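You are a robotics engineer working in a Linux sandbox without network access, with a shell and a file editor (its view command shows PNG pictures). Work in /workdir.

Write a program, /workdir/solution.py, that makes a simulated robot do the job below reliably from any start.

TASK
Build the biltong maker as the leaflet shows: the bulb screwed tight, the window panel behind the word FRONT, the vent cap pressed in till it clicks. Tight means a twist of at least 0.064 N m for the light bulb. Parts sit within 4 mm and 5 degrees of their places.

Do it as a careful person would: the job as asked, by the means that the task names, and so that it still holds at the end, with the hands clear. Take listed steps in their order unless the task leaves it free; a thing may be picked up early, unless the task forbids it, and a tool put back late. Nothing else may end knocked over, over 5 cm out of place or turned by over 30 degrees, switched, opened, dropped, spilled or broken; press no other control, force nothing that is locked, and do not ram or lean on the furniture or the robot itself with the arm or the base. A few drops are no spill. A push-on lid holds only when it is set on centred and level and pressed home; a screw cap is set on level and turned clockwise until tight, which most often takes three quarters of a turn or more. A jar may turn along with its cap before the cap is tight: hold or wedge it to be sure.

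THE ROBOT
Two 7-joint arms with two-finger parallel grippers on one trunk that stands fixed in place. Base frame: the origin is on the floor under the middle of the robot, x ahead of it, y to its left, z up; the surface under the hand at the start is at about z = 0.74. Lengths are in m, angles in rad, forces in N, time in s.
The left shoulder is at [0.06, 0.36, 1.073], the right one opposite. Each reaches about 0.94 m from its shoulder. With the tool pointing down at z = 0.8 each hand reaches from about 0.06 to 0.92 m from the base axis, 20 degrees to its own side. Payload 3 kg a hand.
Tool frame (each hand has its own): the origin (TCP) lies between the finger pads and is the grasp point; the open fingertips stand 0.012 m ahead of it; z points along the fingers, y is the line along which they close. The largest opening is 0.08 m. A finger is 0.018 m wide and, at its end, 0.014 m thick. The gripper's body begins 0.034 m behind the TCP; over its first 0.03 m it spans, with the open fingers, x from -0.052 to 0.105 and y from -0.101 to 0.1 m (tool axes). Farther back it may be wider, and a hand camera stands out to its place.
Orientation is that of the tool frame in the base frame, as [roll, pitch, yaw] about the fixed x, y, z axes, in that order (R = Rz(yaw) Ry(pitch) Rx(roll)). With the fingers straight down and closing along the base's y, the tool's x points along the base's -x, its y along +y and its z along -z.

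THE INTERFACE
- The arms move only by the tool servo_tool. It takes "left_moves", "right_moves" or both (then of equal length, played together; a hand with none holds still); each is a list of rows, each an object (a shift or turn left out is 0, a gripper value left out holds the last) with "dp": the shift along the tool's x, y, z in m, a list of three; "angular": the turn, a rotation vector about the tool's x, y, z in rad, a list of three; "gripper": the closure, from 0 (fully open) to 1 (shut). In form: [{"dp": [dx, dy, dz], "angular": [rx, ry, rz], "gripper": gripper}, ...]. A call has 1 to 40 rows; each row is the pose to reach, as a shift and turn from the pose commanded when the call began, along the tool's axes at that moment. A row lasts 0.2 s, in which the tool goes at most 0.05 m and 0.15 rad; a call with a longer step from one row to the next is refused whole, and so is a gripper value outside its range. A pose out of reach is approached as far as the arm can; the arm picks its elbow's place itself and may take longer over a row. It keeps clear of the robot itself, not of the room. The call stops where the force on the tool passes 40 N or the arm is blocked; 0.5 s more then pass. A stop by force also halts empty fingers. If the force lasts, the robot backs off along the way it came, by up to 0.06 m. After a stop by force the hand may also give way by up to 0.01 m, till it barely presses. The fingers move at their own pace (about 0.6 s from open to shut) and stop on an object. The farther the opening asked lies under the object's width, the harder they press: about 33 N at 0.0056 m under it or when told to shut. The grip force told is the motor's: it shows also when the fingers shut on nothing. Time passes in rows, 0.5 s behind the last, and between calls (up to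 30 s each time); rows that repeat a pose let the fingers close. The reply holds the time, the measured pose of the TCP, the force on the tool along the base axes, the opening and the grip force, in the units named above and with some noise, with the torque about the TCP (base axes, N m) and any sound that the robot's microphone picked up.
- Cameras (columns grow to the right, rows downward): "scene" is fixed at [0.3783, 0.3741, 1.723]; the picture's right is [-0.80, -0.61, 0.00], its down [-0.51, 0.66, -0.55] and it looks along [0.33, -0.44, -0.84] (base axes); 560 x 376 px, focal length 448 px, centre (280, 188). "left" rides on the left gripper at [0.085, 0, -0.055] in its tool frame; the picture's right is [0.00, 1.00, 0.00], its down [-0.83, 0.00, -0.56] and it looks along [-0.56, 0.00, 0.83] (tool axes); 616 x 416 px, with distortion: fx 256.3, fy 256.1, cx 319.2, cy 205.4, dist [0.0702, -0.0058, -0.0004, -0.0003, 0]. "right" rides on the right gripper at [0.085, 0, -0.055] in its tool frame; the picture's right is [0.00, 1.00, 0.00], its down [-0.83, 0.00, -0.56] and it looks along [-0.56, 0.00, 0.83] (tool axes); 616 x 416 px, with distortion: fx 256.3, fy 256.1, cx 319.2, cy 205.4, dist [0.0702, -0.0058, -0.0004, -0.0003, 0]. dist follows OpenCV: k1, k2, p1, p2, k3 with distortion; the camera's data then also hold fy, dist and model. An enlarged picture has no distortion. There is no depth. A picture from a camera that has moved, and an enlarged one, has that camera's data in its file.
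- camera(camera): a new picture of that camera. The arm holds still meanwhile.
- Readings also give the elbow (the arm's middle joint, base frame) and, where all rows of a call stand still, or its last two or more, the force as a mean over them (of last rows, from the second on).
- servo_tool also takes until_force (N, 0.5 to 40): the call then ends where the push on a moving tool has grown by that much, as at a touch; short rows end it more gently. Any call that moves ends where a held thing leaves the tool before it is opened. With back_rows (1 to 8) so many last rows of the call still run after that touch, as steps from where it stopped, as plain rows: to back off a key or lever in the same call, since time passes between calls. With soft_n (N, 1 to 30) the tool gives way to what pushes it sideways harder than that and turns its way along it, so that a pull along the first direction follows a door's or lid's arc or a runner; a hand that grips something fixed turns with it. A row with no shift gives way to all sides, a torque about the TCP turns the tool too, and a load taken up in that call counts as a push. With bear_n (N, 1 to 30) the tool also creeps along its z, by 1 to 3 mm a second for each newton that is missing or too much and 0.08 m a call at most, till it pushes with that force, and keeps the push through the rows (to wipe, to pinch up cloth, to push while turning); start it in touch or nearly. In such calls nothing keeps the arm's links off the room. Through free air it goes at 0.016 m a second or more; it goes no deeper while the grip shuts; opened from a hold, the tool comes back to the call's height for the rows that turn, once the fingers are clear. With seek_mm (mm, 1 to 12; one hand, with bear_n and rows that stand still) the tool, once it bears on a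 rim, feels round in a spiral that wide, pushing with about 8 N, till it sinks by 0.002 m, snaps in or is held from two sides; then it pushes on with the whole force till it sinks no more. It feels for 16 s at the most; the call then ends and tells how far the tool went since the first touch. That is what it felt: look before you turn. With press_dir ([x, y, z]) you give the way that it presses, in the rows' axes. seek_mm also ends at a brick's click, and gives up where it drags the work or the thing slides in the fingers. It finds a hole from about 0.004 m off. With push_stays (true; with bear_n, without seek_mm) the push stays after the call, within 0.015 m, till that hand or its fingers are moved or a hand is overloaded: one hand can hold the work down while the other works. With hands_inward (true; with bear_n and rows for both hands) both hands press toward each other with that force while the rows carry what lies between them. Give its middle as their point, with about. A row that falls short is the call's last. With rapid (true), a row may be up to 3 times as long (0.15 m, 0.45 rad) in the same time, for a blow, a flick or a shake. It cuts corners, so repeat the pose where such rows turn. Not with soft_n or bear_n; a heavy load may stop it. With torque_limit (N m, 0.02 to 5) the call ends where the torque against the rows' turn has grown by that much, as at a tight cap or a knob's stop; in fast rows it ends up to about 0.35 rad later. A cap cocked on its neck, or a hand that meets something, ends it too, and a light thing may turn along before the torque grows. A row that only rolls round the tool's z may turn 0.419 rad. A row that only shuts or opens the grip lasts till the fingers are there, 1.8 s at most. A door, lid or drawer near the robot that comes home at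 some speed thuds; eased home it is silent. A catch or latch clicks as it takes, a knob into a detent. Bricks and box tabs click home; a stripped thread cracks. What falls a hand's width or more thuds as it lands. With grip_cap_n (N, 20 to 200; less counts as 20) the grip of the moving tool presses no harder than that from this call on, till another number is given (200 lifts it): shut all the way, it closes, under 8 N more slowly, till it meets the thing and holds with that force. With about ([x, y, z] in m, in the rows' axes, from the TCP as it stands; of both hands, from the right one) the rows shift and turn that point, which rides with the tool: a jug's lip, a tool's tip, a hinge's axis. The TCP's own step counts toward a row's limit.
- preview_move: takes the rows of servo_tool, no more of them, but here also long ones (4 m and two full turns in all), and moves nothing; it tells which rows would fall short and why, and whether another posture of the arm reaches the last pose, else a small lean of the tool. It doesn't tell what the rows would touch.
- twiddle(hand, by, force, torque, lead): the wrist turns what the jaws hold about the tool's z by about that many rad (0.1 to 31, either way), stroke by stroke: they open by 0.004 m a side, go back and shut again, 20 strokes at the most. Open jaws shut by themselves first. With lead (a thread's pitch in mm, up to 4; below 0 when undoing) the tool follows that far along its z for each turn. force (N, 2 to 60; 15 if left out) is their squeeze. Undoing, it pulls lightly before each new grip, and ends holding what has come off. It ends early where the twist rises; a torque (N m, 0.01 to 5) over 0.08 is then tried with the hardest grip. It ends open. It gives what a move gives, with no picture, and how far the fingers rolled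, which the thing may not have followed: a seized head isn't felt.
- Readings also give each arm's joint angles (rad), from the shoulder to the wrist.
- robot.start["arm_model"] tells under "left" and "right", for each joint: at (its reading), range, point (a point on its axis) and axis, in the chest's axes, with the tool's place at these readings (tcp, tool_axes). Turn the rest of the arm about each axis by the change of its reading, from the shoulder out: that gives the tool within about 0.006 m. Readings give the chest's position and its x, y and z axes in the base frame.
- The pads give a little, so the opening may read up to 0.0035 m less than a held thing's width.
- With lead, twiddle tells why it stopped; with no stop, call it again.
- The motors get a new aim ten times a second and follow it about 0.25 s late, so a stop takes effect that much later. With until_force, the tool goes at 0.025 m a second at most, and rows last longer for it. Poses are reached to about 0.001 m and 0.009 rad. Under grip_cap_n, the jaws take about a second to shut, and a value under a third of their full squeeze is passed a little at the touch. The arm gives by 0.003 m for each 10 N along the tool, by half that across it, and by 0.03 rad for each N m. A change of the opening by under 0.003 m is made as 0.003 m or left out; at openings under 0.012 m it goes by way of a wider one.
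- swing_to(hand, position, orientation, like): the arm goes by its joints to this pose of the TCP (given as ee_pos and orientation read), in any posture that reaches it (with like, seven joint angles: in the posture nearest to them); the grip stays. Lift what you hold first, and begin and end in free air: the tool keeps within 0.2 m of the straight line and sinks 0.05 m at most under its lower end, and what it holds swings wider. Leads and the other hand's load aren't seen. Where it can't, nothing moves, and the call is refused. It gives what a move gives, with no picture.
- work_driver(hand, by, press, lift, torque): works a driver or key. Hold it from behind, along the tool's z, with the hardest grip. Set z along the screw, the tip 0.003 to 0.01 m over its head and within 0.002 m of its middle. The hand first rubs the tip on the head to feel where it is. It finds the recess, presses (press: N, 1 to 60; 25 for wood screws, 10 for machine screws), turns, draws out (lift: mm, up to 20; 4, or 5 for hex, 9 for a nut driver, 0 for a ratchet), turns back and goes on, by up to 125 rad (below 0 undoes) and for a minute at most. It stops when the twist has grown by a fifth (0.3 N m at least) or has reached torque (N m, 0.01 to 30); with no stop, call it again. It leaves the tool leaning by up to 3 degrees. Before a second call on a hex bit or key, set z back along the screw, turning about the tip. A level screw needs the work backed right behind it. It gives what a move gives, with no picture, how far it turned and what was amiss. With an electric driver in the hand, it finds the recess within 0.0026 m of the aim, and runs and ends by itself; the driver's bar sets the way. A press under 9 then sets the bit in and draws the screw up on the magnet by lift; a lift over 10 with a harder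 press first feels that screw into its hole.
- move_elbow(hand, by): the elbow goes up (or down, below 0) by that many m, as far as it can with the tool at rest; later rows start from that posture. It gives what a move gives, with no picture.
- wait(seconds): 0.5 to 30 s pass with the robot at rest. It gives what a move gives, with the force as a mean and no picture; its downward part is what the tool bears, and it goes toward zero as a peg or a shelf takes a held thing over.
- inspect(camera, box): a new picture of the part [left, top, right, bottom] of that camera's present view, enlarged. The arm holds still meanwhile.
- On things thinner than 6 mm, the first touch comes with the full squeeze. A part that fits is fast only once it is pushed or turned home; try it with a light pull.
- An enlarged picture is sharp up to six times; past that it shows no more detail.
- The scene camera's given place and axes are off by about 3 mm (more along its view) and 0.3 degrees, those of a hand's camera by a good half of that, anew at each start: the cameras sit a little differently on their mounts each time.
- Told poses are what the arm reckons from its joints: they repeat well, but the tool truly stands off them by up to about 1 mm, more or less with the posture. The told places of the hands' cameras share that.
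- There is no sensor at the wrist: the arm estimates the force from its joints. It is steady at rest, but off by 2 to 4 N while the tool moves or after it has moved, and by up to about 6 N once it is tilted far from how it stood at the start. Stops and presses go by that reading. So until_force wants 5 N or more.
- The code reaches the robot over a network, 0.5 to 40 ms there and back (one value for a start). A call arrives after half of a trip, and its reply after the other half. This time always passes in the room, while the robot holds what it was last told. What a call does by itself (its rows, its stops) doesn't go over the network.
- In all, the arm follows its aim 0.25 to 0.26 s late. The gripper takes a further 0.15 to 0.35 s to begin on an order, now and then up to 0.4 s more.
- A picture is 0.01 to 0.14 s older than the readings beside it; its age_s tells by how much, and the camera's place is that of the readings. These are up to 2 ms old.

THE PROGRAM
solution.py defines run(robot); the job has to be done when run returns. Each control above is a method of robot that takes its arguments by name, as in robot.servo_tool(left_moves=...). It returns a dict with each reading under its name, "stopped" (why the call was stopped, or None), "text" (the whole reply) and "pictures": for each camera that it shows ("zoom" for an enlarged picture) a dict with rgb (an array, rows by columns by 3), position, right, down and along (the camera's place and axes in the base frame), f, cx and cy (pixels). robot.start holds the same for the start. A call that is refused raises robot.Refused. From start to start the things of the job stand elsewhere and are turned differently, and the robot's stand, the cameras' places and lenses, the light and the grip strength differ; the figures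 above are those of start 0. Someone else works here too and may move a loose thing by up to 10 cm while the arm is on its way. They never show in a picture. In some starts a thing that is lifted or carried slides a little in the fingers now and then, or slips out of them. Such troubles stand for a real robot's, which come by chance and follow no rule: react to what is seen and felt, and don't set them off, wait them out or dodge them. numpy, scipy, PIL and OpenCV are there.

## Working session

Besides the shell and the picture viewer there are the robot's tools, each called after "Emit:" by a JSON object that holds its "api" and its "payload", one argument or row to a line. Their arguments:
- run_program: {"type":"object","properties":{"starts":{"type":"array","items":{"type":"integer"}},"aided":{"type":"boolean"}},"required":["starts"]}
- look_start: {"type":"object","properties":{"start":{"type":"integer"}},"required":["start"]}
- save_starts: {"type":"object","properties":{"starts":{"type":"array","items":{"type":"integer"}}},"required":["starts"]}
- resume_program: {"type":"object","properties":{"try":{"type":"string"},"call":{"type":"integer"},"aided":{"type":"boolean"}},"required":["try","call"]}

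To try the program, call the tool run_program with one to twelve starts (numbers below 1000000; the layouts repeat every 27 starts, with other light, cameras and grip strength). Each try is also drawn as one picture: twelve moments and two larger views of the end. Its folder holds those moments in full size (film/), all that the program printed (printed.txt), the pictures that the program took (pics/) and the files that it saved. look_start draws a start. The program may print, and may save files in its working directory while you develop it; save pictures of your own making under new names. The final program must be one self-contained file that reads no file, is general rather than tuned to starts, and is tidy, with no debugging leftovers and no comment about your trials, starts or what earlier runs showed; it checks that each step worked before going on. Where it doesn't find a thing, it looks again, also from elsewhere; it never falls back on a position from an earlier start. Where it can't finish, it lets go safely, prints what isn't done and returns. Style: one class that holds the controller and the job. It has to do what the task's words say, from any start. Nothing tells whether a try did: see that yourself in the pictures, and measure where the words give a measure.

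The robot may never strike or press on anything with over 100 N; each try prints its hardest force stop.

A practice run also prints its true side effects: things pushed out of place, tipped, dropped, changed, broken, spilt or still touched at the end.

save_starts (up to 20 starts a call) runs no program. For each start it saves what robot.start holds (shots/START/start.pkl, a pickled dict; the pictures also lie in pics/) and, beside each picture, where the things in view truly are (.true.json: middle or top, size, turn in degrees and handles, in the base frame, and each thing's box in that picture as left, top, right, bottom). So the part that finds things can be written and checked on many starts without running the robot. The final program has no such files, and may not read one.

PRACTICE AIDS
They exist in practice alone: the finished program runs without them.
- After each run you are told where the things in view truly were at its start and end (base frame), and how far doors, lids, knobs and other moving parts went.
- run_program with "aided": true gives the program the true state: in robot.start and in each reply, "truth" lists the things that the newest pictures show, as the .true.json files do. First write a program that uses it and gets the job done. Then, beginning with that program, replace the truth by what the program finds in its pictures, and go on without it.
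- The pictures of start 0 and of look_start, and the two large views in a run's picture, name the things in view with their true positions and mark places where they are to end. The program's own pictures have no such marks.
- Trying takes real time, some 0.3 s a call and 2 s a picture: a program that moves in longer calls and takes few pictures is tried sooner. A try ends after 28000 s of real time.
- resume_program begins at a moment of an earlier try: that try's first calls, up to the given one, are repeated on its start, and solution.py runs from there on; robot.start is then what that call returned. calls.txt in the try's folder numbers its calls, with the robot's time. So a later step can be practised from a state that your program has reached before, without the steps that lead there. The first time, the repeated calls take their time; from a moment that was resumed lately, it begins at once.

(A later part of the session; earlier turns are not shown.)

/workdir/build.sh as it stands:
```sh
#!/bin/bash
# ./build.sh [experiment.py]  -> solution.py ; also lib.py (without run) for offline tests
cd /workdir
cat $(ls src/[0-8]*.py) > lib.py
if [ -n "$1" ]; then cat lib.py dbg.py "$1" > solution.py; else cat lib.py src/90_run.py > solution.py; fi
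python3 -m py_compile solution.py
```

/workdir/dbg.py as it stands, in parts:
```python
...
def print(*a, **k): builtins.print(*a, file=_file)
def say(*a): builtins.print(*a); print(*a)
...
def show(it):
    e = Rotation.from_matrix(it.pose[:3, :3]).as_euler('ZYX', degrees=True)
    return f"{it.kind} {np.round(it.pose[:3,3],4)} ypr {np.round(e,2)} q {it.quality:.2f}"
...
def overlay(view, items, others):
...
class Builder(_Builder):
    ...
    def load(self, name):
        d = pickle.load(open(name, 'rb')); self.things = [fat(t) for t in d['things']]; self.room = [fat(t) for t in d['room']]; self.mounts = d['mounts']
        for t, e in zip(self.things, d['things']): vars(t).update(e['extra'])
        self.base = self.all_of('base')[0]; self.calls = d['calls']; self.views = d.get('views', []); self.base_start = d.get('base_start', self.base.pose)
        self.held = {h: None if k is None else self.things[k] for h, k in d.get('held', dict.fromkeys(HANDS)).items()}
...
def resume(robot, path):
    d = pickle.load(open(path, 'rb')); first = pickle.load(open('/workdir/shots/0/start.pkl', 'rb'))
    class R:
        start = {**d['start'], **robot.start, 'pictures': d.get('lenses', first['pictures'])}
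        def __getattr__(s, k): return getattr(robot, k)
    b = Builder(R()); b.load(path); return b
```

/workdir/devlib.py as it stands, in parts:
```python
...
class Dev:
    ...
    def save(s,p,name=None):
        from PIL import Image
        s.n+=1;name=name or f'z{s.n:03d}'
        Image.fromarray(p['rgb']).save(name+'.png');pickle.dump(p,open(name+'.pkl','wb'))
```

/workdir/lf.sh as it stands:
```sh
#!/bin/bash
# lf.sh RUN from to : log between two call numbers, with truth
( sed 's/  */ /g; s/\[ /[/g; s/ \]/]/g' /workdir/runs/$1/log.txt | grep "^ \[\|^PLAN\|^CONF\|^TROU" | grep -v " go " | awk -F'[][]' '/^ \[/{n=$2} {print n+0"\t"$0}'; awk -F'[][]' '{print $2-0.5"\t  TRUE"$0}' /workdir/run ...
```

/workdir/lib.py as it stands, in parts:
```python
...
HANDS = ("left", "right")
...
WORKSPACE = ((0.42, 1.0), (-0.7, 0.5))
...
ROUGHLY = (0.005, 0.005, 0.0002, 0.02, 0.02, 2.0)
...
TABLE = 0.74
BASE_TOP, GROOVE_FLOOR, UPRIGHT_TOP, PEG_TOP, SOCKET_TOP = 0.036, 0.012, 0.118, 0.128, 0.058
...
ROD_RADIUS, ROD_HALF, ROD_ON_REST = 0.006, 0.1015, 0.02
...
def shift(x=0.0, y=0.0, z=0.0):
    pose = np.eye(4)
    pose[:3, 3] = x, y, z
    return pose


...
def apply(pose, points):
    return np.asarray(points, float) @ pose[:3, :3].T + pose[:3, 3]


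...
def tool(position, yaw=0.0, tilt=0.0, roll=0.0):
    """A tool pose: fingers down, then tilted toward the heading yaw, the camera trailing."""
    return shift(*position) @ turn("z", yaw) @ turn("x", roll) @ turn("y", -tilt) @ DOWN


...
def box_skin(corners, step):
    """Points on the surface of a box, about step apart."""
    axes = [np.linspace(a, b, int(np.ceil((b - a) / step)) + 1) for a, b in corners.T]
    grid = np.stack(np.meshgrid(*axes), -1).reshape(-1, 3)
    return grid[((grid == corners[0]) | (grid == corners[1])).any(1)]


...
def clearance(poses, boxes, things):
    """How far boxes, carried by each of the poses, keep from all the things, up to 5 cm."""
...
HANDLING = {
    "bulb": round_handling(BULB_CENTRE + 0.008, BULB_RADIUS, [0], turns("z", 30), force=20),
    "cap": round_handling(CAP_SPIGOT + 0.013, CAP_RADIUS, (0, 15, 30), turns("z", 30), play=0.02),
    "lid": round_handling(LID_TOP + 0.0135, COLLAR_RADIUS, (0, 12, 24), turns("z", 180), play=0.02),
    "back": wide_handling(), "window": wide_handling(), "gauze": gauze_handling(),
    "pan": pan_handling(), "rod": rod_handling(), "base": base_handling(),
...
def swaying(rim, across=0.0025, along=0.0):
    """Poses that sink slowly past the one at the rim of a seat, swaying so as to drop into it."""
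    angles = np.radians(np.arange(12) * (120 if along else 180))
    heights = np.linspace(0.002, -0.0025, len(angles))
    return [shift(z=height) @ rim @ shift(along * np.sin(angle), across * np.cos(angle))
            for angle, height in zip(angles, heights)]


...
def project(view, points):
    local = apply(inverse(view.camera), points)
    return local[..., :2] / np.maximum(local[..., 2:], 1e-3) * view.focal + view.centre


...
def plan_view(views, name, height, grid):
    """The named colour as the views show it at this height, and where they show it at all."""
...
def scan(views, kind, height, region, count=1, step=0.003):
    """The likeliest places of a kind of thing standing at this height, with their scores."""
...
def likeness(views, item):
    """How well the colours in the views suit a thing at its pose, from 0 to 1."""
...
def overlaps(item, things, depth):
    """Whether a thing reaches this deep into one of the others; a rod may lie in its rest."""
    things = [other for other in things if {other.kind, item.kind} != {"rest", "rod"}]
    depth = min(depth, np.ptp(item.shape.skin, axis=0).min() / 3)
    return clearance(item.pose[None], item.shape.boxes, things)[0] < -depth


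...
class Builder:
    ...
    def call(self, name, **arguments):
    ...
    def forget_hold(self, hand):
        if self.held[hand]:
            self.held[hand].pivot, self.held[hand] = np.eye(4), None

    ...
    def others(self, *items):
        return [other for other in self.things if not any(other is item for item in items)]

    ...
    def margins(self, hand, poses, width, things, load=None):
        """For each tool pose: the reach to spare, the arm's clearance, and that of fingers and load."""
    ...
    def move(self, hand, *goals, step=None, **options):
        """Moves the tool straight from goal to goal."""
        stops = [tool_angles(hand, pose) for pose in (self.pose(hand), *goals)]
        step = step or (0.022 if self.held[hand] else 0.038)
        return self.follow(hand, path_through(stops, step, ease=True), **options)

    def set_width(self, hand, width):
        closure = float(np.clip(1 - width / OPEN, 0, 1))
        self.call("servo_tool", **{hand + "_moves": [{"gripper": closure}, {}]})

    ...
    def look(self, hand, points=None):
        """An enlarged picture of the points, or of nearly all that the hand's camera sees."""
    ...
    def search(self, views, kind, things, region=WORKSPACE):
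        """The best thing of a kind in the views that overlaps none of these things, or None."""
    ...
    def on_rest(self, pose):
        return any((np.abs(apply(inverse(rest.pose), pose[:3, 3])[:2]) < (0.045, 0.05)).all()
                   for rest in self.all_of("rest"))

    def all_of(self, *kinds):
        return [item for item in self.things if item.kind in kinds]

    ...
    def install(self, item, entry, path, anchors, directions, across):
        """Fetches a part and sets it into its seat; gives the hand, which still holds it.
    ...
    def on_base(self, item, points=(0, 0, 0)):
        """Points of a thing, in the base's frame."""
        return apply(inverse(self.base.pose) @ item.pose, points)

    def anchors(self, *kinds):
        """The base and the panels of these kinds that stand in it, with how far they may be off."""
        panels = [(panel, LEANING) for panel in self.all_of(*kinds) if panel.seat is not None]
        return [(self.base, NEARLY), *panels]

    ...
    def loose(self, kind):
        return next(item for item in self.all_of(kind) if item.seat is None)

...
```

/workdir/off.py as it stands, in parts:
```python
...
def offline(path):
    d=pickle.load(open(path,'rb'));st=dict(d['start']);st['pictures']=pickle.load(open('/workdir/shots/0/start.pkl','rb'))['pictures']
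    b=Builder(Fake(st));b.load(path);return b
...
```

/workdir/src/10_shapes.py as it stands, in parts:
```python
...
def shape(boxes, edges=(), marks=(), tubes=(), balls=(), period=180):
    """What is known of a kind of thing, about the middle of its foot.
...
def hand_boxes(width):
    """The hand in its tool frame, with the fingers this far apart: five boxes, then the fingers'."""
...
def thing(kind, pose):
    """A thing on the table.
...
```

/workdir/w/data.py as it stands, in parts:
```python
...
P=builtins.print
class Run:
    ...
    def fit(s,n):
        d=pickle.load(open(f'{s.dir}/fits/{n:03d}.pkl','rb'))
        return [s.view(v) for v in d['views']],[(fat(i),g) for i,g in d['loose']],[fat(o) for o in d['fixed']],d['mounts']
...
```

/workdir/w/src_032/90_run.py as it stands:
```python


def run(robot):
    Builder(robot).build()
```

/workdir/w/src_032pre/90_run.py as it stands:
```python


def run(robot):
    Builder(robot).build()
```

```bash
cd /workdir/w && cat > a9.py <<'EOF'
from data import *
r=Run('032_start68');V,L,F,M=r.fit(1);V=V[6:];b=offline(r.dir+'/fail1.pkl');M=b.mounts
for v in V: v.camera=v.tool@M[v.hand]@v.lens
for k in ('rest','rod','rod'): b.things.append(b.search(V,k,b.things));P(show(b.things[-1]))
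for score,pose in scan(V,'rod',TABLE+.013,WORKSPACE,20):
    it=thing('rod',pose);pose[2, 3] = TABLE + (ROD_ON_REST if b.on_rest(pose) else ROD_RADIUS);p0=pose[:3,3].round(3)
    ov=overlaps(it,b.things,.012)
    if not ov: fit(V,[(it,ROUGHLY)],b.things,M)
    P(round(score,2),p0,ov,show(it),round(likeness(V,it),2),overlaps(it,b.things,.003))
EOF
python3 a9.py
```

```text
rest [ 0.5294 -0.0208  0.74  ] ypr [-0.1  0.   0. ] q 0.44
rod [ 0.4953 -0.0207  0.76  ] ypr [ 0.02 -0.    0.  ] q 0.45
rod [ 0.5277 -0.0208  0.76  ] ypr [0.03 0.   0.  ] q 0.36
1.0 [ 0.531 -0.022  0.76 ] True rod [ 0.531 -0.022  0.76 ] ypr [0. 0. 0.] q 0.00 0.98 True
1.0 [ 0.495 -0.022  0.76 ] True rod [ 0.495 -0.022  0.76 ] ypr [0. 0. 0.] q 0.00 0.99 True
0.99 [ 0.51  -0.019  0.76 ] True rod [ 0.51  -0.019  0.76 ] ypr [-12.   0.   0.] q 0.00 0.98 True
0.93 [0.585 0.011 0.746] False rod [0.5745 0.0116 0.746 ] ypr [0.21 0.   0.  ] q 0.61 0.31 False
0.91 [ 0.51  -0.034  0.76 ] True rod [ 0.51  -0.034  0.76 ] ypr [12.  0.  0.] q 0.00 0.86 True
0.91 [ 0.537 -0.007  0.76 ] True rod [ 0.537 -0.007  0.76 ] ypr [-33.   0.   0.] q 0.00 0.86 True
0.87 [ 0.549 -0.016  0.76 ] True rod [ 0.549 -0.016  0.76 ] ypr [12.  0.  0.] q 0.00 0.86 True
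0.87 [ 0.537 -0.043  0.76 ] True rod [ 0.537 -0.043  0.76 ] ypr [-33.   0.   0.] q 0.00 0.84 True
0.86 [ 0.54  -0.031  0.76 ] True rod [ 0.54  -0.031  0.76 ] ypr [-30.   0.   0.] q 0.00 0.88 True
0.84 [ 0.528 -0.034  0.76 ] True rod [ 0.528 -0.034  0.76 ] ypr [-24.   0.   0.] q 0.00 0.79 True
0.84 [0.54  0.005 0.76 ] True rod [0.54  0.005 0.76 ] ypr [33.  0.  0.] q 0.00 0.78 True
0.83 [ 0.558 -0.028  0.76 ] True rod [ 0.558 -0.028  0.76 ] ypr [-18.   0.   0.] q 0.00 0.9 True
0.83 [0.708 0.092 0.746] True rod [0.708 0.092 0.746] ypr [84.  0.  0.] q 0.00 0.76 True
0.83 [0.663 0.356 0.746] True rod [0.663 0.356 0.746] ypr [-24.   0.   0.] q 0.00 0.82 True
0.83 [0.537 0.02  0.76 ] True rod [0.537 0.02  0.76 ] ypr [-30.   0.   0.] q 0.00 0.82 True
0.83 [ 0.51  -0.004  0.76 ] True rod [ 0.51  -0.004  0.76 ] ypr [-15.   0.   0.] q 0.00 0.84 True
0.82 [0.642 0.035 0.746] True rod [0.642 0.035 0.746] ypr [-39.   0.   0.] q 0.00 0.78 True
0.82 [ 0.525 -0.01   0.76 ] True rod [ 0.525 -0.01   0.76 ] ypr [21.  0.  0.] q 0.00 0.82 True
0.82 [ 0.555 -0.04   0.76 ] True rod [ 0.555 -0.04   0.76 ] ypr [-21.   0.   0.] q 0.00 0.77 True
0.82 [ 0.642 -0.079  0.746] True rod [ 0.642 -0.079  0.746] ypr [39.  0.  0.] q 0.00 0.78 True
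```

```bash
cd /workdir/w && cat > a7.py <<'EOF'
from data import *
rows=[]
for name,n in (('032_start71',6),('032_start73',4)):
    r=Run(name);n=[int(m[1]) for l in r.log for m in [re.search(r'fit(\d+) bulb',l)] if m][1]
    V,L,F,M=r.fit(n);fit(V,L,F,M);it=L[0][0];ims=[];P(show(it))
    for v in V:
        im=overlay(v,[it],[]);c=project(v,apply(it.pose,(0,0,.03)));d=np.linalg.norm(v.camera[:3,3]-it.pose[:3,3]);s=int(v.focal*.11/d)
        ims.append(cv2.resize(cv2.getRectSubPix(im,(s,s),tuple(map(float,c))),(520,520),interpolation=cv2.INTER_CUBIC))
    rows.append(np.hstack(ims))
Image.fromarray(np.vstack(rows)).save('a.png')
EOF
python3 a7.py
```

```text
bulb [0.6952 0.0302 0.8094] ypr [0.09 0.26 0.44] q 0.42
bulb [ 0.6956 -0.0208  0.8099] ypr [-0.03 -0.03 -0.23] q 0.51
```

View /workdir/w/a.png

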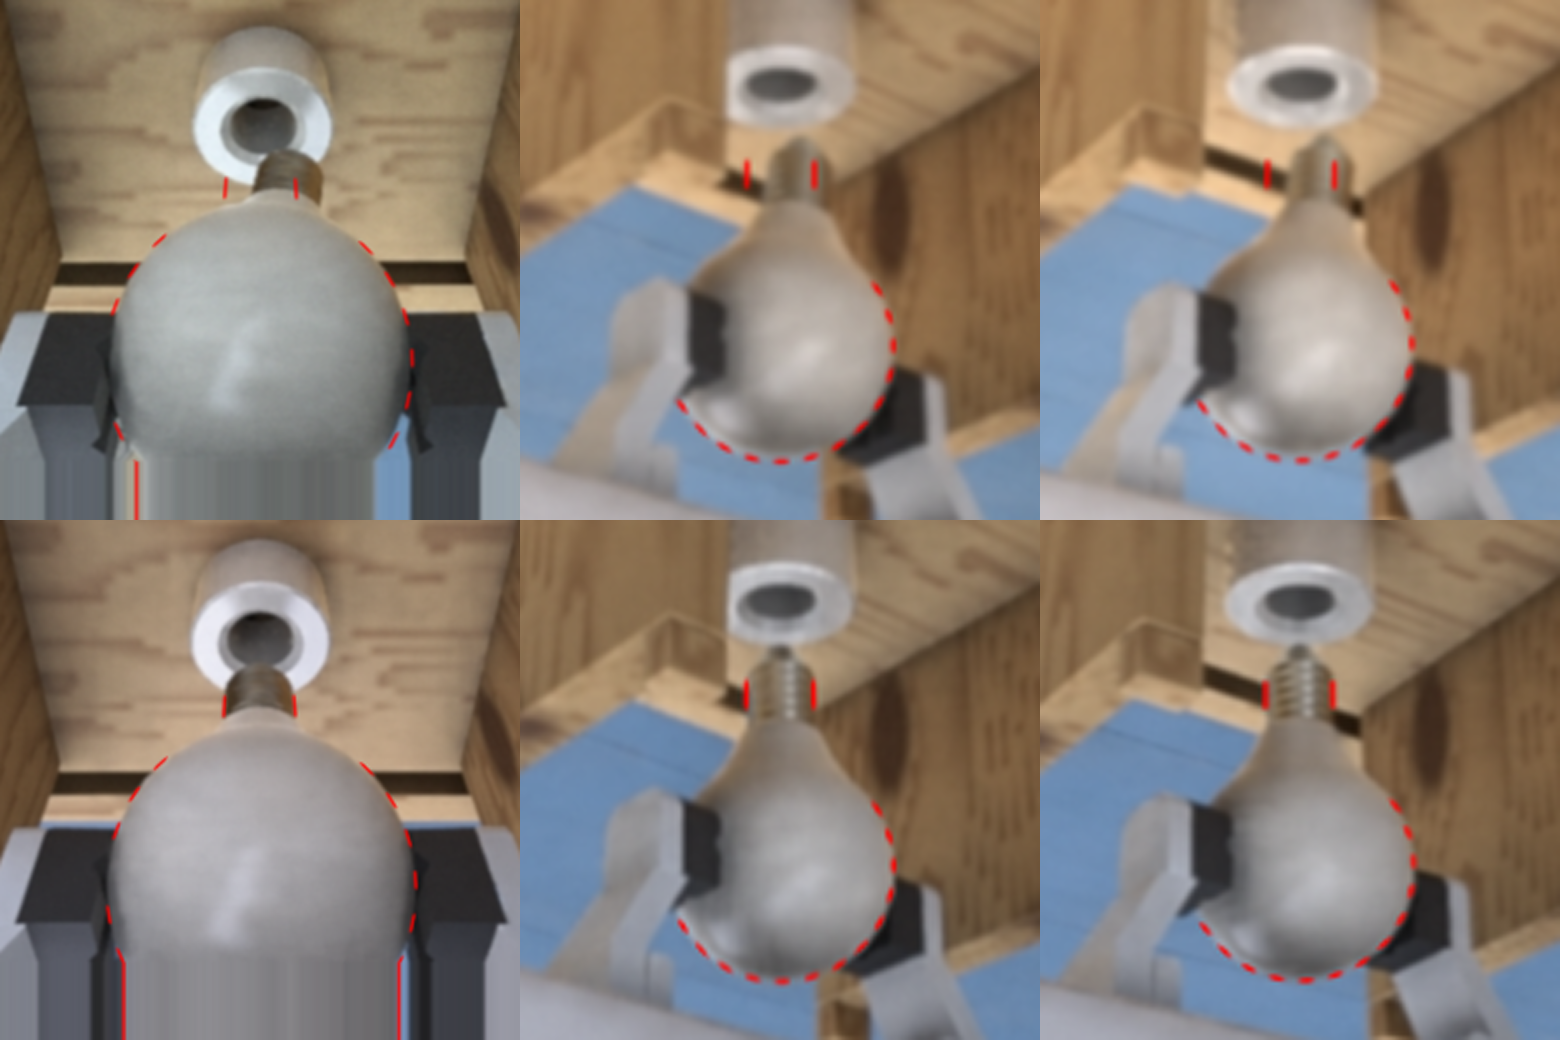

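```bash
cd /workdir/w && grep -A12 "TROUBLE \[40\]" ../runs/032_start70/log.txt | head -14 | cut -c1-150; awk '/==== room1/{f=1} f&&/^PLAN/{print; if(++n>6) exit}' ../runs/032_start70/log.txt; cat > a9.py <<'EOF'
from data import *
for name,f in (('032_start70','fail1'),('032_start64','fail2')):
    b=offline(f'/workdir/runs/{name}/{f}.pkl')
    for t in b.all_of('rod','rest','base'): P(show(t))
    rod=min(b.all_of('rod'),key=lambda r:np.linalg.norm(b.on_base(r)))
    things=b.others(rod);how=HANDLING['rod'];G=how.grips
    for hand in HANDS:
        for t in things+b.room:
            g=clearance(rod.pose@G,hand_boxes(how.opening),[t])
            if g.min()<0.003 and hand=='left': P(t.kind,(g>0).sum(),len(g),round(g.max(),4))
        sp,body,tip=b.margins(hand,rod.pose@G,how.opening,things);k=np.minimum(np.minimum(sp,body),tip).argsort()[::-1][:3]
        P(hand,sp[k].round(3),body[k].round(3),tip[k].round(4))
EOF
python3 a9.py
```

```text
TROUBLE [40] there is no way to get a rod from beside the base
  File "solution.py", line 1738, in make_room
    self.lay_aside(rod, self.free_place(rod, goal))
                        ~~~~~~~~~~~~~~~^^^^^^^^^^^

  [42] t=88 go left [ 0.6   0.27  1.23  0.    0.   -8.  ] elbow y 0.35 sw -1 cpu 0.1
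  [44] t=90 go right [ 0.6  -0.4   1.23  0.    0.   -8.  ] elbow y -0.36 sw -1 cpu 0.0
  [46] t=92 go right [ 0.62 -0.1   1.23  0.    0.   -8.  ] elbow y -0.29 sw 0 cpu 0.0
  [48] t=96 go right [ 0.52 -0.45  1.2   0.    0.   -0.  ] elbow y -0.39 sw 6 cpu 0.0
  [49] t=99 go left [  0.58  -0.02   1.02   0.     0.   -19.  ] elbow y 0.26 sw -9 cpu 0.0
  [51] t=101 go left [ 0.47 -0.02  0.98  0.    0.    5.  ] elbow y 0.29 sw -2 cpu 0.0
  follow_up True gauze [0.7273 0.236  0.7486] ypr [-16.57   0.13  -1.95] q 0.55 moved [-0.7 -0.4  0.8]mm [-0.08  0.11 -0.1 ]deg
  follow_up True window [0.7409 0.2867 0.7483] ypr [-16.25   0.47  -1.59] q 0.57 moved [-1.9  0.3  0.8]mm [0.2  0.44 0.16]deg
PLAN rod cost 115.28 right [-1, -30, 8, 90, -10, 0] spin 0 cpu 0.4
PLAN rod cost 250.30 left [0, 30, 8, -90, 0, 0] spin 0 cpu 0.5
PLAN rod cost 268.56 left [0, 0, 8, 90, 0, 0] spin 180 cpu 0.4
PLAN rod cost 249.07 left [0, 60, 8, -90, 0, 0] spin 0 cpu 0.4
PLAN rod cost 281.17 left [0, 60, 8, -90, 0, 0] spin 0 cpu 0.4
PLAN rod cost 115.28 right [-1, -30, 8, 90, -10, 0] spin 0 cpu 0.4
PLAN rod cost 250.30 left [0, 30, 8, -90, 0, 0] spin 0 cpu 0.5
base [ 0.7448 -0.0202  0.7401] ypr [ 0.06 -0.01  0.  ] q 0.71
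rest [ 0.5749 -0.0164  0.74  ] ypr [-1.34 -0.   -0.  ] q 0.35
rod [ 0.5361 -0.0156  0.76  ] ypr [-1.4  0.   0. ] q 0.39
rod [ 0.6043 -0.0171  0.76  ] ypr [-1.32  0.    0.  ] q 0.39
rod [0.54  0.28  0.746] ypr [0. 0. 0.] q 0.40
base 84 144 0.026
rest 120 144 0.013
cap 144 144 0.05
bulb 144 144 0.05
left [0.09  0.09  0.094] [0.023 0.023 0.013] [0.013 0.013 0.013]
right [0.085 0.085 0.081] [0.023 0.023 0.013] [0.013 0.013 0.013]
base [ 0.7951 -0.1202  0.74  ] ypr [-0.01 -0.    0.  ] q 0.75
rest [ 0.6352 -0.1201  0.74  ] ypr [-0.02 -0.    0.  ] q 0.32
rod [ 0.6646 -0.1203  0.76  ] ypr [-0.13  0.   -0.  ] q 0.42
rod [ 0.68  -0.62   0.746] ypr [90.  0.  0.] q 0.44
rod [ 0.5736 -0.2645  0.746 ] ypr [-1.28 -0.   -0.  ] q 0.37
base 80 144 0.0162
rest 120 144 0.013
bulb 144 144 0.05
left [0.029 0.029 0.047] [0.014 0.014 0.013] [0.0115 0.0115 0.0115]
right [0.084 0.087 0.087] [0.012 0.014 0.014] [0.0116 0.0115 0.0115]
```

```bash
cd /workdir/w && cat > a9.py <<'EOF'
from data import *
ims=[]
for name,f in (('032_start70','fail1'),('032_start64','fail2')):
    b=offline(f'/workdir/runs/{name}/{f}.pkl');b.views=pickle.load(open(f'/workdir/runs/{name}/s0.pkl','rb'))['views']
    xs,ys=np.arange(.35,1.1,.002),np.arange(-.85,.7,.002);grid=np.dstack(np.meshgrid(xs,ys,indexing='ij'))
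    m=plan_view(b.views,'table',TABLE,grid);im=cv2.applyColorMap((m*255).astype('u1'),cv2.COLORMAP_JET)[...,::-1].copy()
    for t in b.things+b.room[1:]:
        for bx in t.shape.boxes:
            c=apply(t.pose,box_skin(bx,10))[:,:2];px=((c-(xs[0],ys[0]))/.002)[:,::-1].clip(-2000,2000).astype(np.int32);cv2.polylines(im,[cv2.convexHull(px)],True,(255,255,255),1)
    ims.append(im[::-1,::-1])
Image.fromarray(np.hstack(ims)).save('a.png')
EOF
python3 a9.py
```

```text
(no output)
```

View /workdir/w/a.png

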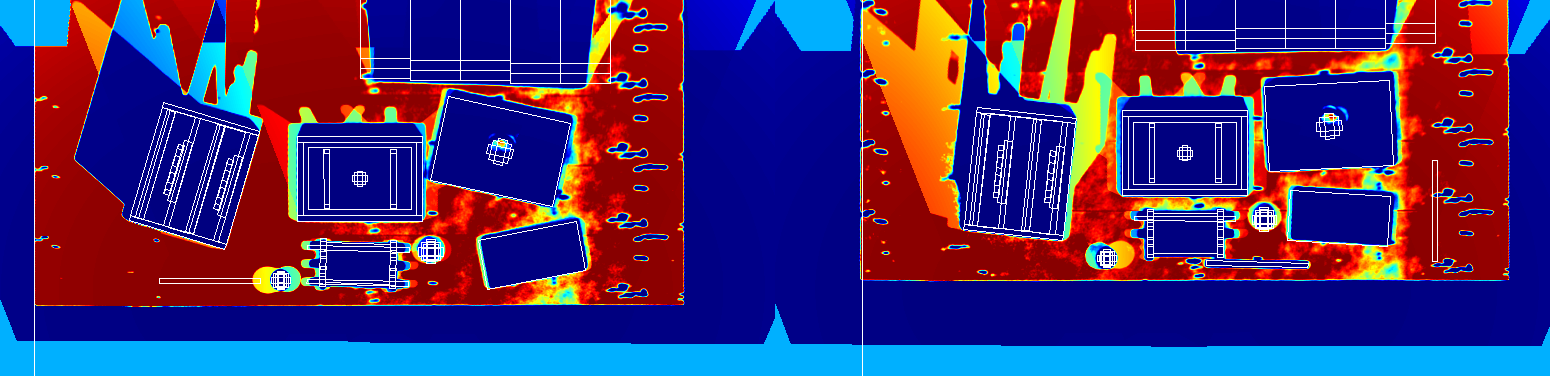

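```bash
cd /workdir && for r in runs/03[12]_*; do awk '/^==== bulb/{f=1} /^==== pan/{f=0} f&&/STOP/{match($0,/w=[0-9.]*/); printf "%s ", substr($0,RSTART,RLENGTH)}' $r/log.txt; done; echo; grep "====" runs/032_start73/log.txt | head -14 | tr '\n' ' '; ./lf.sh 032_start73 40 62 | grep -v PLAN; cat > e14.py <<'EOF'
RUN,K='032_start73',5
def run(robot):
    b=resume(robot,f'/workdir/runs/{RUN}/s{K}.pkl');bulb=b.loose('bulb')
    over=lambda h:b.base.pose@shift(z=SOCKET_TOP+h)
    path=lambda _:[over(0.004), *swaying(over(-0.005), 0.0015, 0.0015), over(-0.008), over(-0.01)]
    hand=b.install(bulb,[over(.09),over(.012)],path,b.anchors(),[(25,25)],(0.002,0,0))
    def tell(s):
        b.look(hand);say(s,[(t['centre'],t['tilt']) for t in b.now['truth'] if t['name']=='light bulb'],b.now[hand+'_finger_force'])
    tell('in');b.forget_hold(hand);b.set_width(hand,.06);tell('open');b.call('wait',seconds=5);tell('later')
    P=b.pose(hand)
    b.move(hand,P@shift(y=.012),step=.003);tell('pushed');b.move(hand,P,step=.003);b.call('wait',seconds=3);tell('back')
    for k in range(3):
        r=b.call("twiddle", hand=hand, by=25, torque=0.18, lead=2.8);say(r['stopped']);tell('tw')
        if r['stopped']: break
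EOF
./build.sh e14.py
```

```text
w=0.0026 w=0.0025 w=0.0027 w=0.0027 w=0.0027 w=0.0027 w=0.0027 w=0.0027 w=0.0025 w=0.0027 w=0.0027 
==== s0 call 25 t=42 ==== survey ==== s1 call 25 t=42 ==== clear ==== s2 call 25 t=42 ==== room0 ==== s3 call 25 t=42 ==== room1 ==== s4 call 39 t=82 ==== room2 ==== s5 call 39 t=82 ==== near ==== s6 call 64 t=201 ==== bulb   TRUE[42] hanging rod [0.481, -0.014, 0.76] yaw -92.0 tilt 9
  TRUE[42] hanging rod [0.516, -0.016, 0.76] yaw -92.0 tilt 9
  TRUE[42] hanging rod [0.58, -0.52, 0.746] yaw -180.0 tilt 9
  TRUE[42] rod rest [0.515, -0.016, 0.75] yaw -92.0 tilt 0
 [42] fit4 bulb [0.5345 0.1443 0.744] ypr [-0. 0. -0.] q 0.70
  TRUE[51] light bulb [0.695, -0.02, 0.846] yaw -76.0 tilt 0
 [55] fit5 bulb [0.6956 -0.0208 0.8099] ypr [-0.03 -0.03 -0.23] q 0.51
 [55] fit5 base [0.6956 -0.0205 0.7401] ypr [-0.04 -0.01 0.] q 0.66
 [59] insert -> True [0.5 -0.4 -0.6]mm [0.06 -0.31 0.01]deg
 [60] twiddle left: STOP=the twist at the wrist rose to the torque asked for F=[-1.2, 0.7, -0.6] w=0.0657 ['fingers rolled: 18.605
```

Emit:
{"api": "resume_program", "payload": {
  "try": "032_start73",
  "call": 39,
  "aided": true
}}

```text
start 73: the program ran to its end; ended at 211 s after 30 calls; force stops 0; side effects: none; picture: runs/033_start73/film.png
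truly, at the start (base frame, m): back panel middle [0.662, 0.39, 0.866], turned -10.0 degrees; window panel middle [0.644, 0.288, 0.866], turned -10.0 degrees; gauze panel middle [0.654, 0.344, 0.865], turned -10.0 degrees; gauze panel middle [0.636, 0.242, 0.865], turned -10.0 degrees; drip pan middle [0.521, -0.327, 0.749], turned -95.0 degrees; hanging rod middle [0.483, -0.015, 0.76], turned -92.0 degrees; hanging rod middle [0.518, -0.016, 0.76], turned -92.0 degrees; hanging rod middle [0.553, -0.017, 0.76], turned -92.0 degrees; vented lid middle [0.742, -0.353, 0.758], turned -91.0 degrees; light bulb middle [0.534, 0.145, 0.78], turned -76.0 degrees; vent cap middle [0.499, -0.173, 0.752], turned -80.0 degrees; bulb stand middle [0.534, 0.145, 0.752], turned -76.0 degrees; panel holder middle [0.648, 0.31, 0.758], turned -100.0 degrees; grooved base middle [0.695, -0.02, 0.804], turned -90.0 degrees; rod rest middle [0.517, -0.016, 0.75], turned -92.0 degrees
truly, at the end (base frame, m): back panel middle [0.662, 0.39, 0.866], turned -10.0 degrees; window panel middle [0.644, 0.288, 0.866], turned -10.0 degrees; gauze panel middle [0.654, 0.344, 0.865], turned -10.0 degrees; gauze panel middle [0.636, 0.242, 0.865], turned -10.0 degrees; drip pan middle [0.521, -0.327, 0.749], turned -95.0 degrees; hanging rod middle [0.481, -0.014, 0.76], turned -92.0 degrees; hanging rod middle [0.516, -0.016, 0.76], turned -92.0 degrees; hanging rod middle [0.58, -0.52, 0.746], turned -180.0 degrees; vented lid middle [0.742, -0.353, 0.758], turned -91.0 degrees; light bulb middle [0.695, -0.019, 0.815], turned -75.0 degrees; vent cap middle [0.499, -0.173, 0.752], turned -80.0 degrees; grooved base middle [0.695, -0.019, 0.804], turned -90.0 degrees; rod rest middle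 [0.515, -0.016, 0.75], turned -92.0 degrees; bulb stand middle [0.534, 0.145, 0.752], turned -76.0 degrees; panel holder middle [0.648, 0.31, 0.758], turned -100.0 degrees; leaflet middle [0.992, -0.285, 0.873], turned -98.0 degrees
in [([0.695, -0.02, 0.824], 0)] 18.7
open [([0.695, -0.02, 0.824], 0)] 0.0
later [([0.695, -0.02, 0.824], 0)] 0.0
pushed [([0.695, -0.02, 0.824], 0)] 1.4
back [([0.695, -0.02, 0.824], 0)] 0.2
the twist at the wrist rose to the torque asked for
tw [([0.695, -0.019, 0.815], 0)] 0.0
```

```bash
cd /workdir && python3 - <<'EOF'
import glob,re,collections
D=collections.defaultdict(list);C=collections.defaultdict(list)
for f in sorted(glob.glob('runs/03[12]_*/log.txt')):
    pend=[]
    for l in open(f):
        m=re.search(r'insert -> (\w+) \[(.*?)\]mm',l)
        if m: pend.append((m[1],float(m[2].split()[2])))
        m=re.match(r'CONFIRM (\w+) (\w+) \[(.*?)\]mm \[(.*?)\]deg q (.*)',l)
        if m:
            if pend: D[m[1]]+=[z for ok,z in pend[-1:] if ok=='True'];pend=[]
            if f>'runs/032': C[m[1]].append((f[14:16],m[2],[float(x) for x in m[3].split()],m[4],m[5]))
for k,v in D.items(): print(k,sorted(v))
for k,v in C.items():
    print(k,'z',sorted(c[2][2] for c in v),'q',min(c[4] for c in v))
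    for c in v:
        if c[1]=='False': print('    ',c)
EOF
./lf.sh 032_start66 250 300 | grep -v PLAN | grep -v "gauze\|base" | head -40;  ./lf.sh 032_start63 372 430 | grep -v PLAN | grep "lid\|insert\|STOP"
```

```text
bulb [-4.0, -1.2, -1.1, -0.9, -0.9, -0.9, -0.8, -0.6, -0.5, -0.5, -0.4, -0.4, -0.4, -0.2, -0.2, -0.0, 0.5]
pan [-2.2, -1.0, -0.8, -0.8, -0.6, -0.4, -0.3, -0.2, -0.2, 0.1, 0.3, 0.6, 0.8, 1.3, 2.5]
back [-1.1, -0.9, -0.4, -0.2, -0.2, -0.0, 0.0, -0.0, 0.1, 0.1, 0.4, 0.6, 0.7, 0.7]
window [-1.5, -1.4, -1.0, -0.9, -0.9, -0.8, -0.6, -0.5, -0.4, -0.4, -0.3, -0.1, -0.1, 0.3]
gauze [-2.8, -2.1, -2.0, -1.9, -1.1, -0.7, -0.6, -0.3, -0.1, -0.1, -0.1, 0.0, 0.1, 0.1, 0.2, 0.2, 0.3, 0.3, 0.4, 0.4, 0.5, 0.5, 0.6, 0.7, 0.7, 0.7, 0.8, 1.0, 1.1]
rod [-2.9, -2.2, -2.0, -1.3, -1.1, -1.0, -1.0, -1.0, -0.9, -0.9, -0.9, -0.7, -0.7, -0.6, -0.5, -0.5, -0.5, -0.4, -0.4, -0.4, -0.4, -0.3, -0.3, -0.3, -0.3, -0.3, -0.2, -0.2, -0.1, -0.1, -0.0, 0.1, 0.1, 0.1, 0.1, 0.2, 0.2, 0.3, 0.4, 0.4, 0.6, 1.1]
lid [-2.4, -1.6, -1.5, -1.2, -1.2, -0.9, -0.9, -0.8, -0.8, -0.7, 0.6, 2.7]
cap [-3.8, -3.6, -3.6, -3.3, -3.3, -3.2, -2.9, -2.9, -2.6, -2.4, -1.8]
bulb z [-0.4, -0.3, -0.1, -0.1, -0.1, 0.0, -0.0, 0.0, 0.4, 2.5] q 0.15
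     ('71', 'False', [0.2, -0.7, 2.5], ' 0.22 -0.17 -0.01', '0.15')
     ('71', 'False', [-0.4, -1.6, 0.4], ' 0.76 -0.36  0.01', '0.16')
pan z [-2.5, -2.2, -2.1, -2.1, -2.0, -1.8, -0.9] q 0.49
back z [-1.2, -0.8, -0.7, -0.6, -0.3, -0.1] q 0.36
window z [-0.5, -0.4, -0.4, -0.3, -0.3, -0.2] q 0.45
gauze z [-0.2, -0.1, 0.0, 0.2, 0.3, 0.4, 0.4, 0.4, 0.4, 0.5, 0.5, 0.6, 1.3] q 0.45
     ('72', 'False', [-0.5, -4.4, 0.0], '-1.33  0.01 -0.06', '0.62')
     ('72', 'False', [-0.5, -4.9, 0.3], '-1.36 -0.05  0.05', '0.62')
rod z [-3.4, -3.2, -2.8, -0.9, -0.6, -0.4, -0.4, -0.4, -0.4, -0.3, -0.3, -0.3, -0.2, -0.0, 0.0, 0.1, 0.3, 0.3] q 0.55
     ('66', 'False', [-0.2, 0.0, -3.4], '-0.41 -0.14 -0.08', '0.59')
     ('66', 'False', [-0.5, -1.1, -2.8], '-0.58 -0.18  0.11', '0.58')
     ('66', 'False', [0.4, -0.5, -3.2], '-0.73  0.28  0.26', '0.55')
lid z [-1.5, -1.5, -1.4, -1.3, -1.1, 3.1, 3.2] q 0.53
     ('63', 'False', [1.8, 0.3, 3.2], ' 0.07 -3.61 -0.29', '0.59')
     ('63', 'False', [1.9, 0.3, 3.1], ' 0.07 -3.65 -0.23', '0.64')
cap z [-1.8, -1.1, -0.5, -0.5, -0.2] q 0.42
 [252] insert -> True [0.1 -0.5 -0.4]mm [-0.17 -0.13 -0.11]deg
  TRUE[255] hanging rod [0.779, -0.018, 0.971] yaw -90.0 tilt 1
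 [256] fit27 rod [0.7792 -0.019 0.9678] ypr [-179.78 9.87 -0.44] q 0.59
CONFIRM rod False [-0.2 0. -3.4]mm [-0.41 -0.14 -0.08]deg q 0.59
 [261] fit28 rod [0.7799 -0.019 0.9684] ypr [-179.68 9.82 -0.58] q 0.58
CONFIRM rod False [-0.5 -1.1 -2.8]mm [-0.58 -0.18 0.11]deg q 0.58
TROUBLE [261] the rod has not settled in its seat
 [275] fit29 rod [0.7795 -0.018 0.9684] ypr [-179.63 9.82 -0.57] q 0.67
  TRUE[283] hanging rod [0.778, -0.021, 1.024] yaw -90.0 tilt 1
 [287] fit30 rod [0.778 -0.0207 1.0237] ypr [-179.78 10.06 0.53] q 0.53
 [293] insert -> True [-0.1 0.4 -0.9]mm [-0.22 0.28 0.06]deg
 [297] fit31 rod [0.7791 -0.0193 0.9678] ypr [-179.6 10.29 -0.69] q 0.55
CONFIRM rod False [0.4 -0.5 -3.2]mm [-0.73 0.28 0.26]deg q 0.55
  TRUE[373] vented lid [0.781, -0.072, 1.039] yaw -92.0 tilt 0
 [377] fit38 lid [0.7804 -0.0737 1.0281] ypr [-1.2 1.3 0.] q 0.21
 [377] fit39 lid [0.7813 -0.0735 1.0206] ypr [-1.87 -0.09 -0.08] q 0.63
 [383] servo_tool right: STOP=row 6 (right hand):  F=[-1.0, -1.0, -1.5] w=0.0539 []
 [383] insert -> True [-0.3 -0.3 2.7]mm [0. 0.14 0.08]deg
  TRUE[386] vented lid [0.782, -0.072, 1.0] yaw -91.0 tilt 4
 [387] fit40 lid [0.7824 -0.0728 0.9813] ypr [-1. -3.83 -0.] q 0.59
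CONFIRM lid False [1.8 0.3 3.2]mm [0.07 -3.61 -0.29]deg q 0.59
 [392] fit41 lid [0.7824 -0.0729 0.9813] ypr [-0.98 -3.87 -0.] q 0.64
CONFIRM lid False [1.9 0.3 3.1]mm [0.07 -3.65 -0.23]deg q 0.64
TROUBLE [392] the lid has not settled in its seat
 [406] fit42 lid [0.7825 -0.073 0.9813] ypr [-0.9 -3.87 -0.01] q 0.68
  TRUE[414] vented lid [0.78, -0.073, 1.046] yaw -89.0 tilt 1
 [418] fit43 lid [0.7801 -0.0744 1.0267] ypr [0.51 -0.7 -0.19] q 0.61
 [424] insert -> True [0. 0.1 -1.2]mm [0.09 -0.04 -0.06]deg
  TRUE[427] vented lid [0.781, -0.073, 0.995] yaw -91.0 tilt 0
 [428] fit44 lid [0.7804 -0.0742 0.9766] ypr [-0.66 0.02 0.01] q 0.55
CONFIRM lid True [-0.3 -1.3 -1.5]mm [0.09 0.24 0.16]deg q 0.55
```

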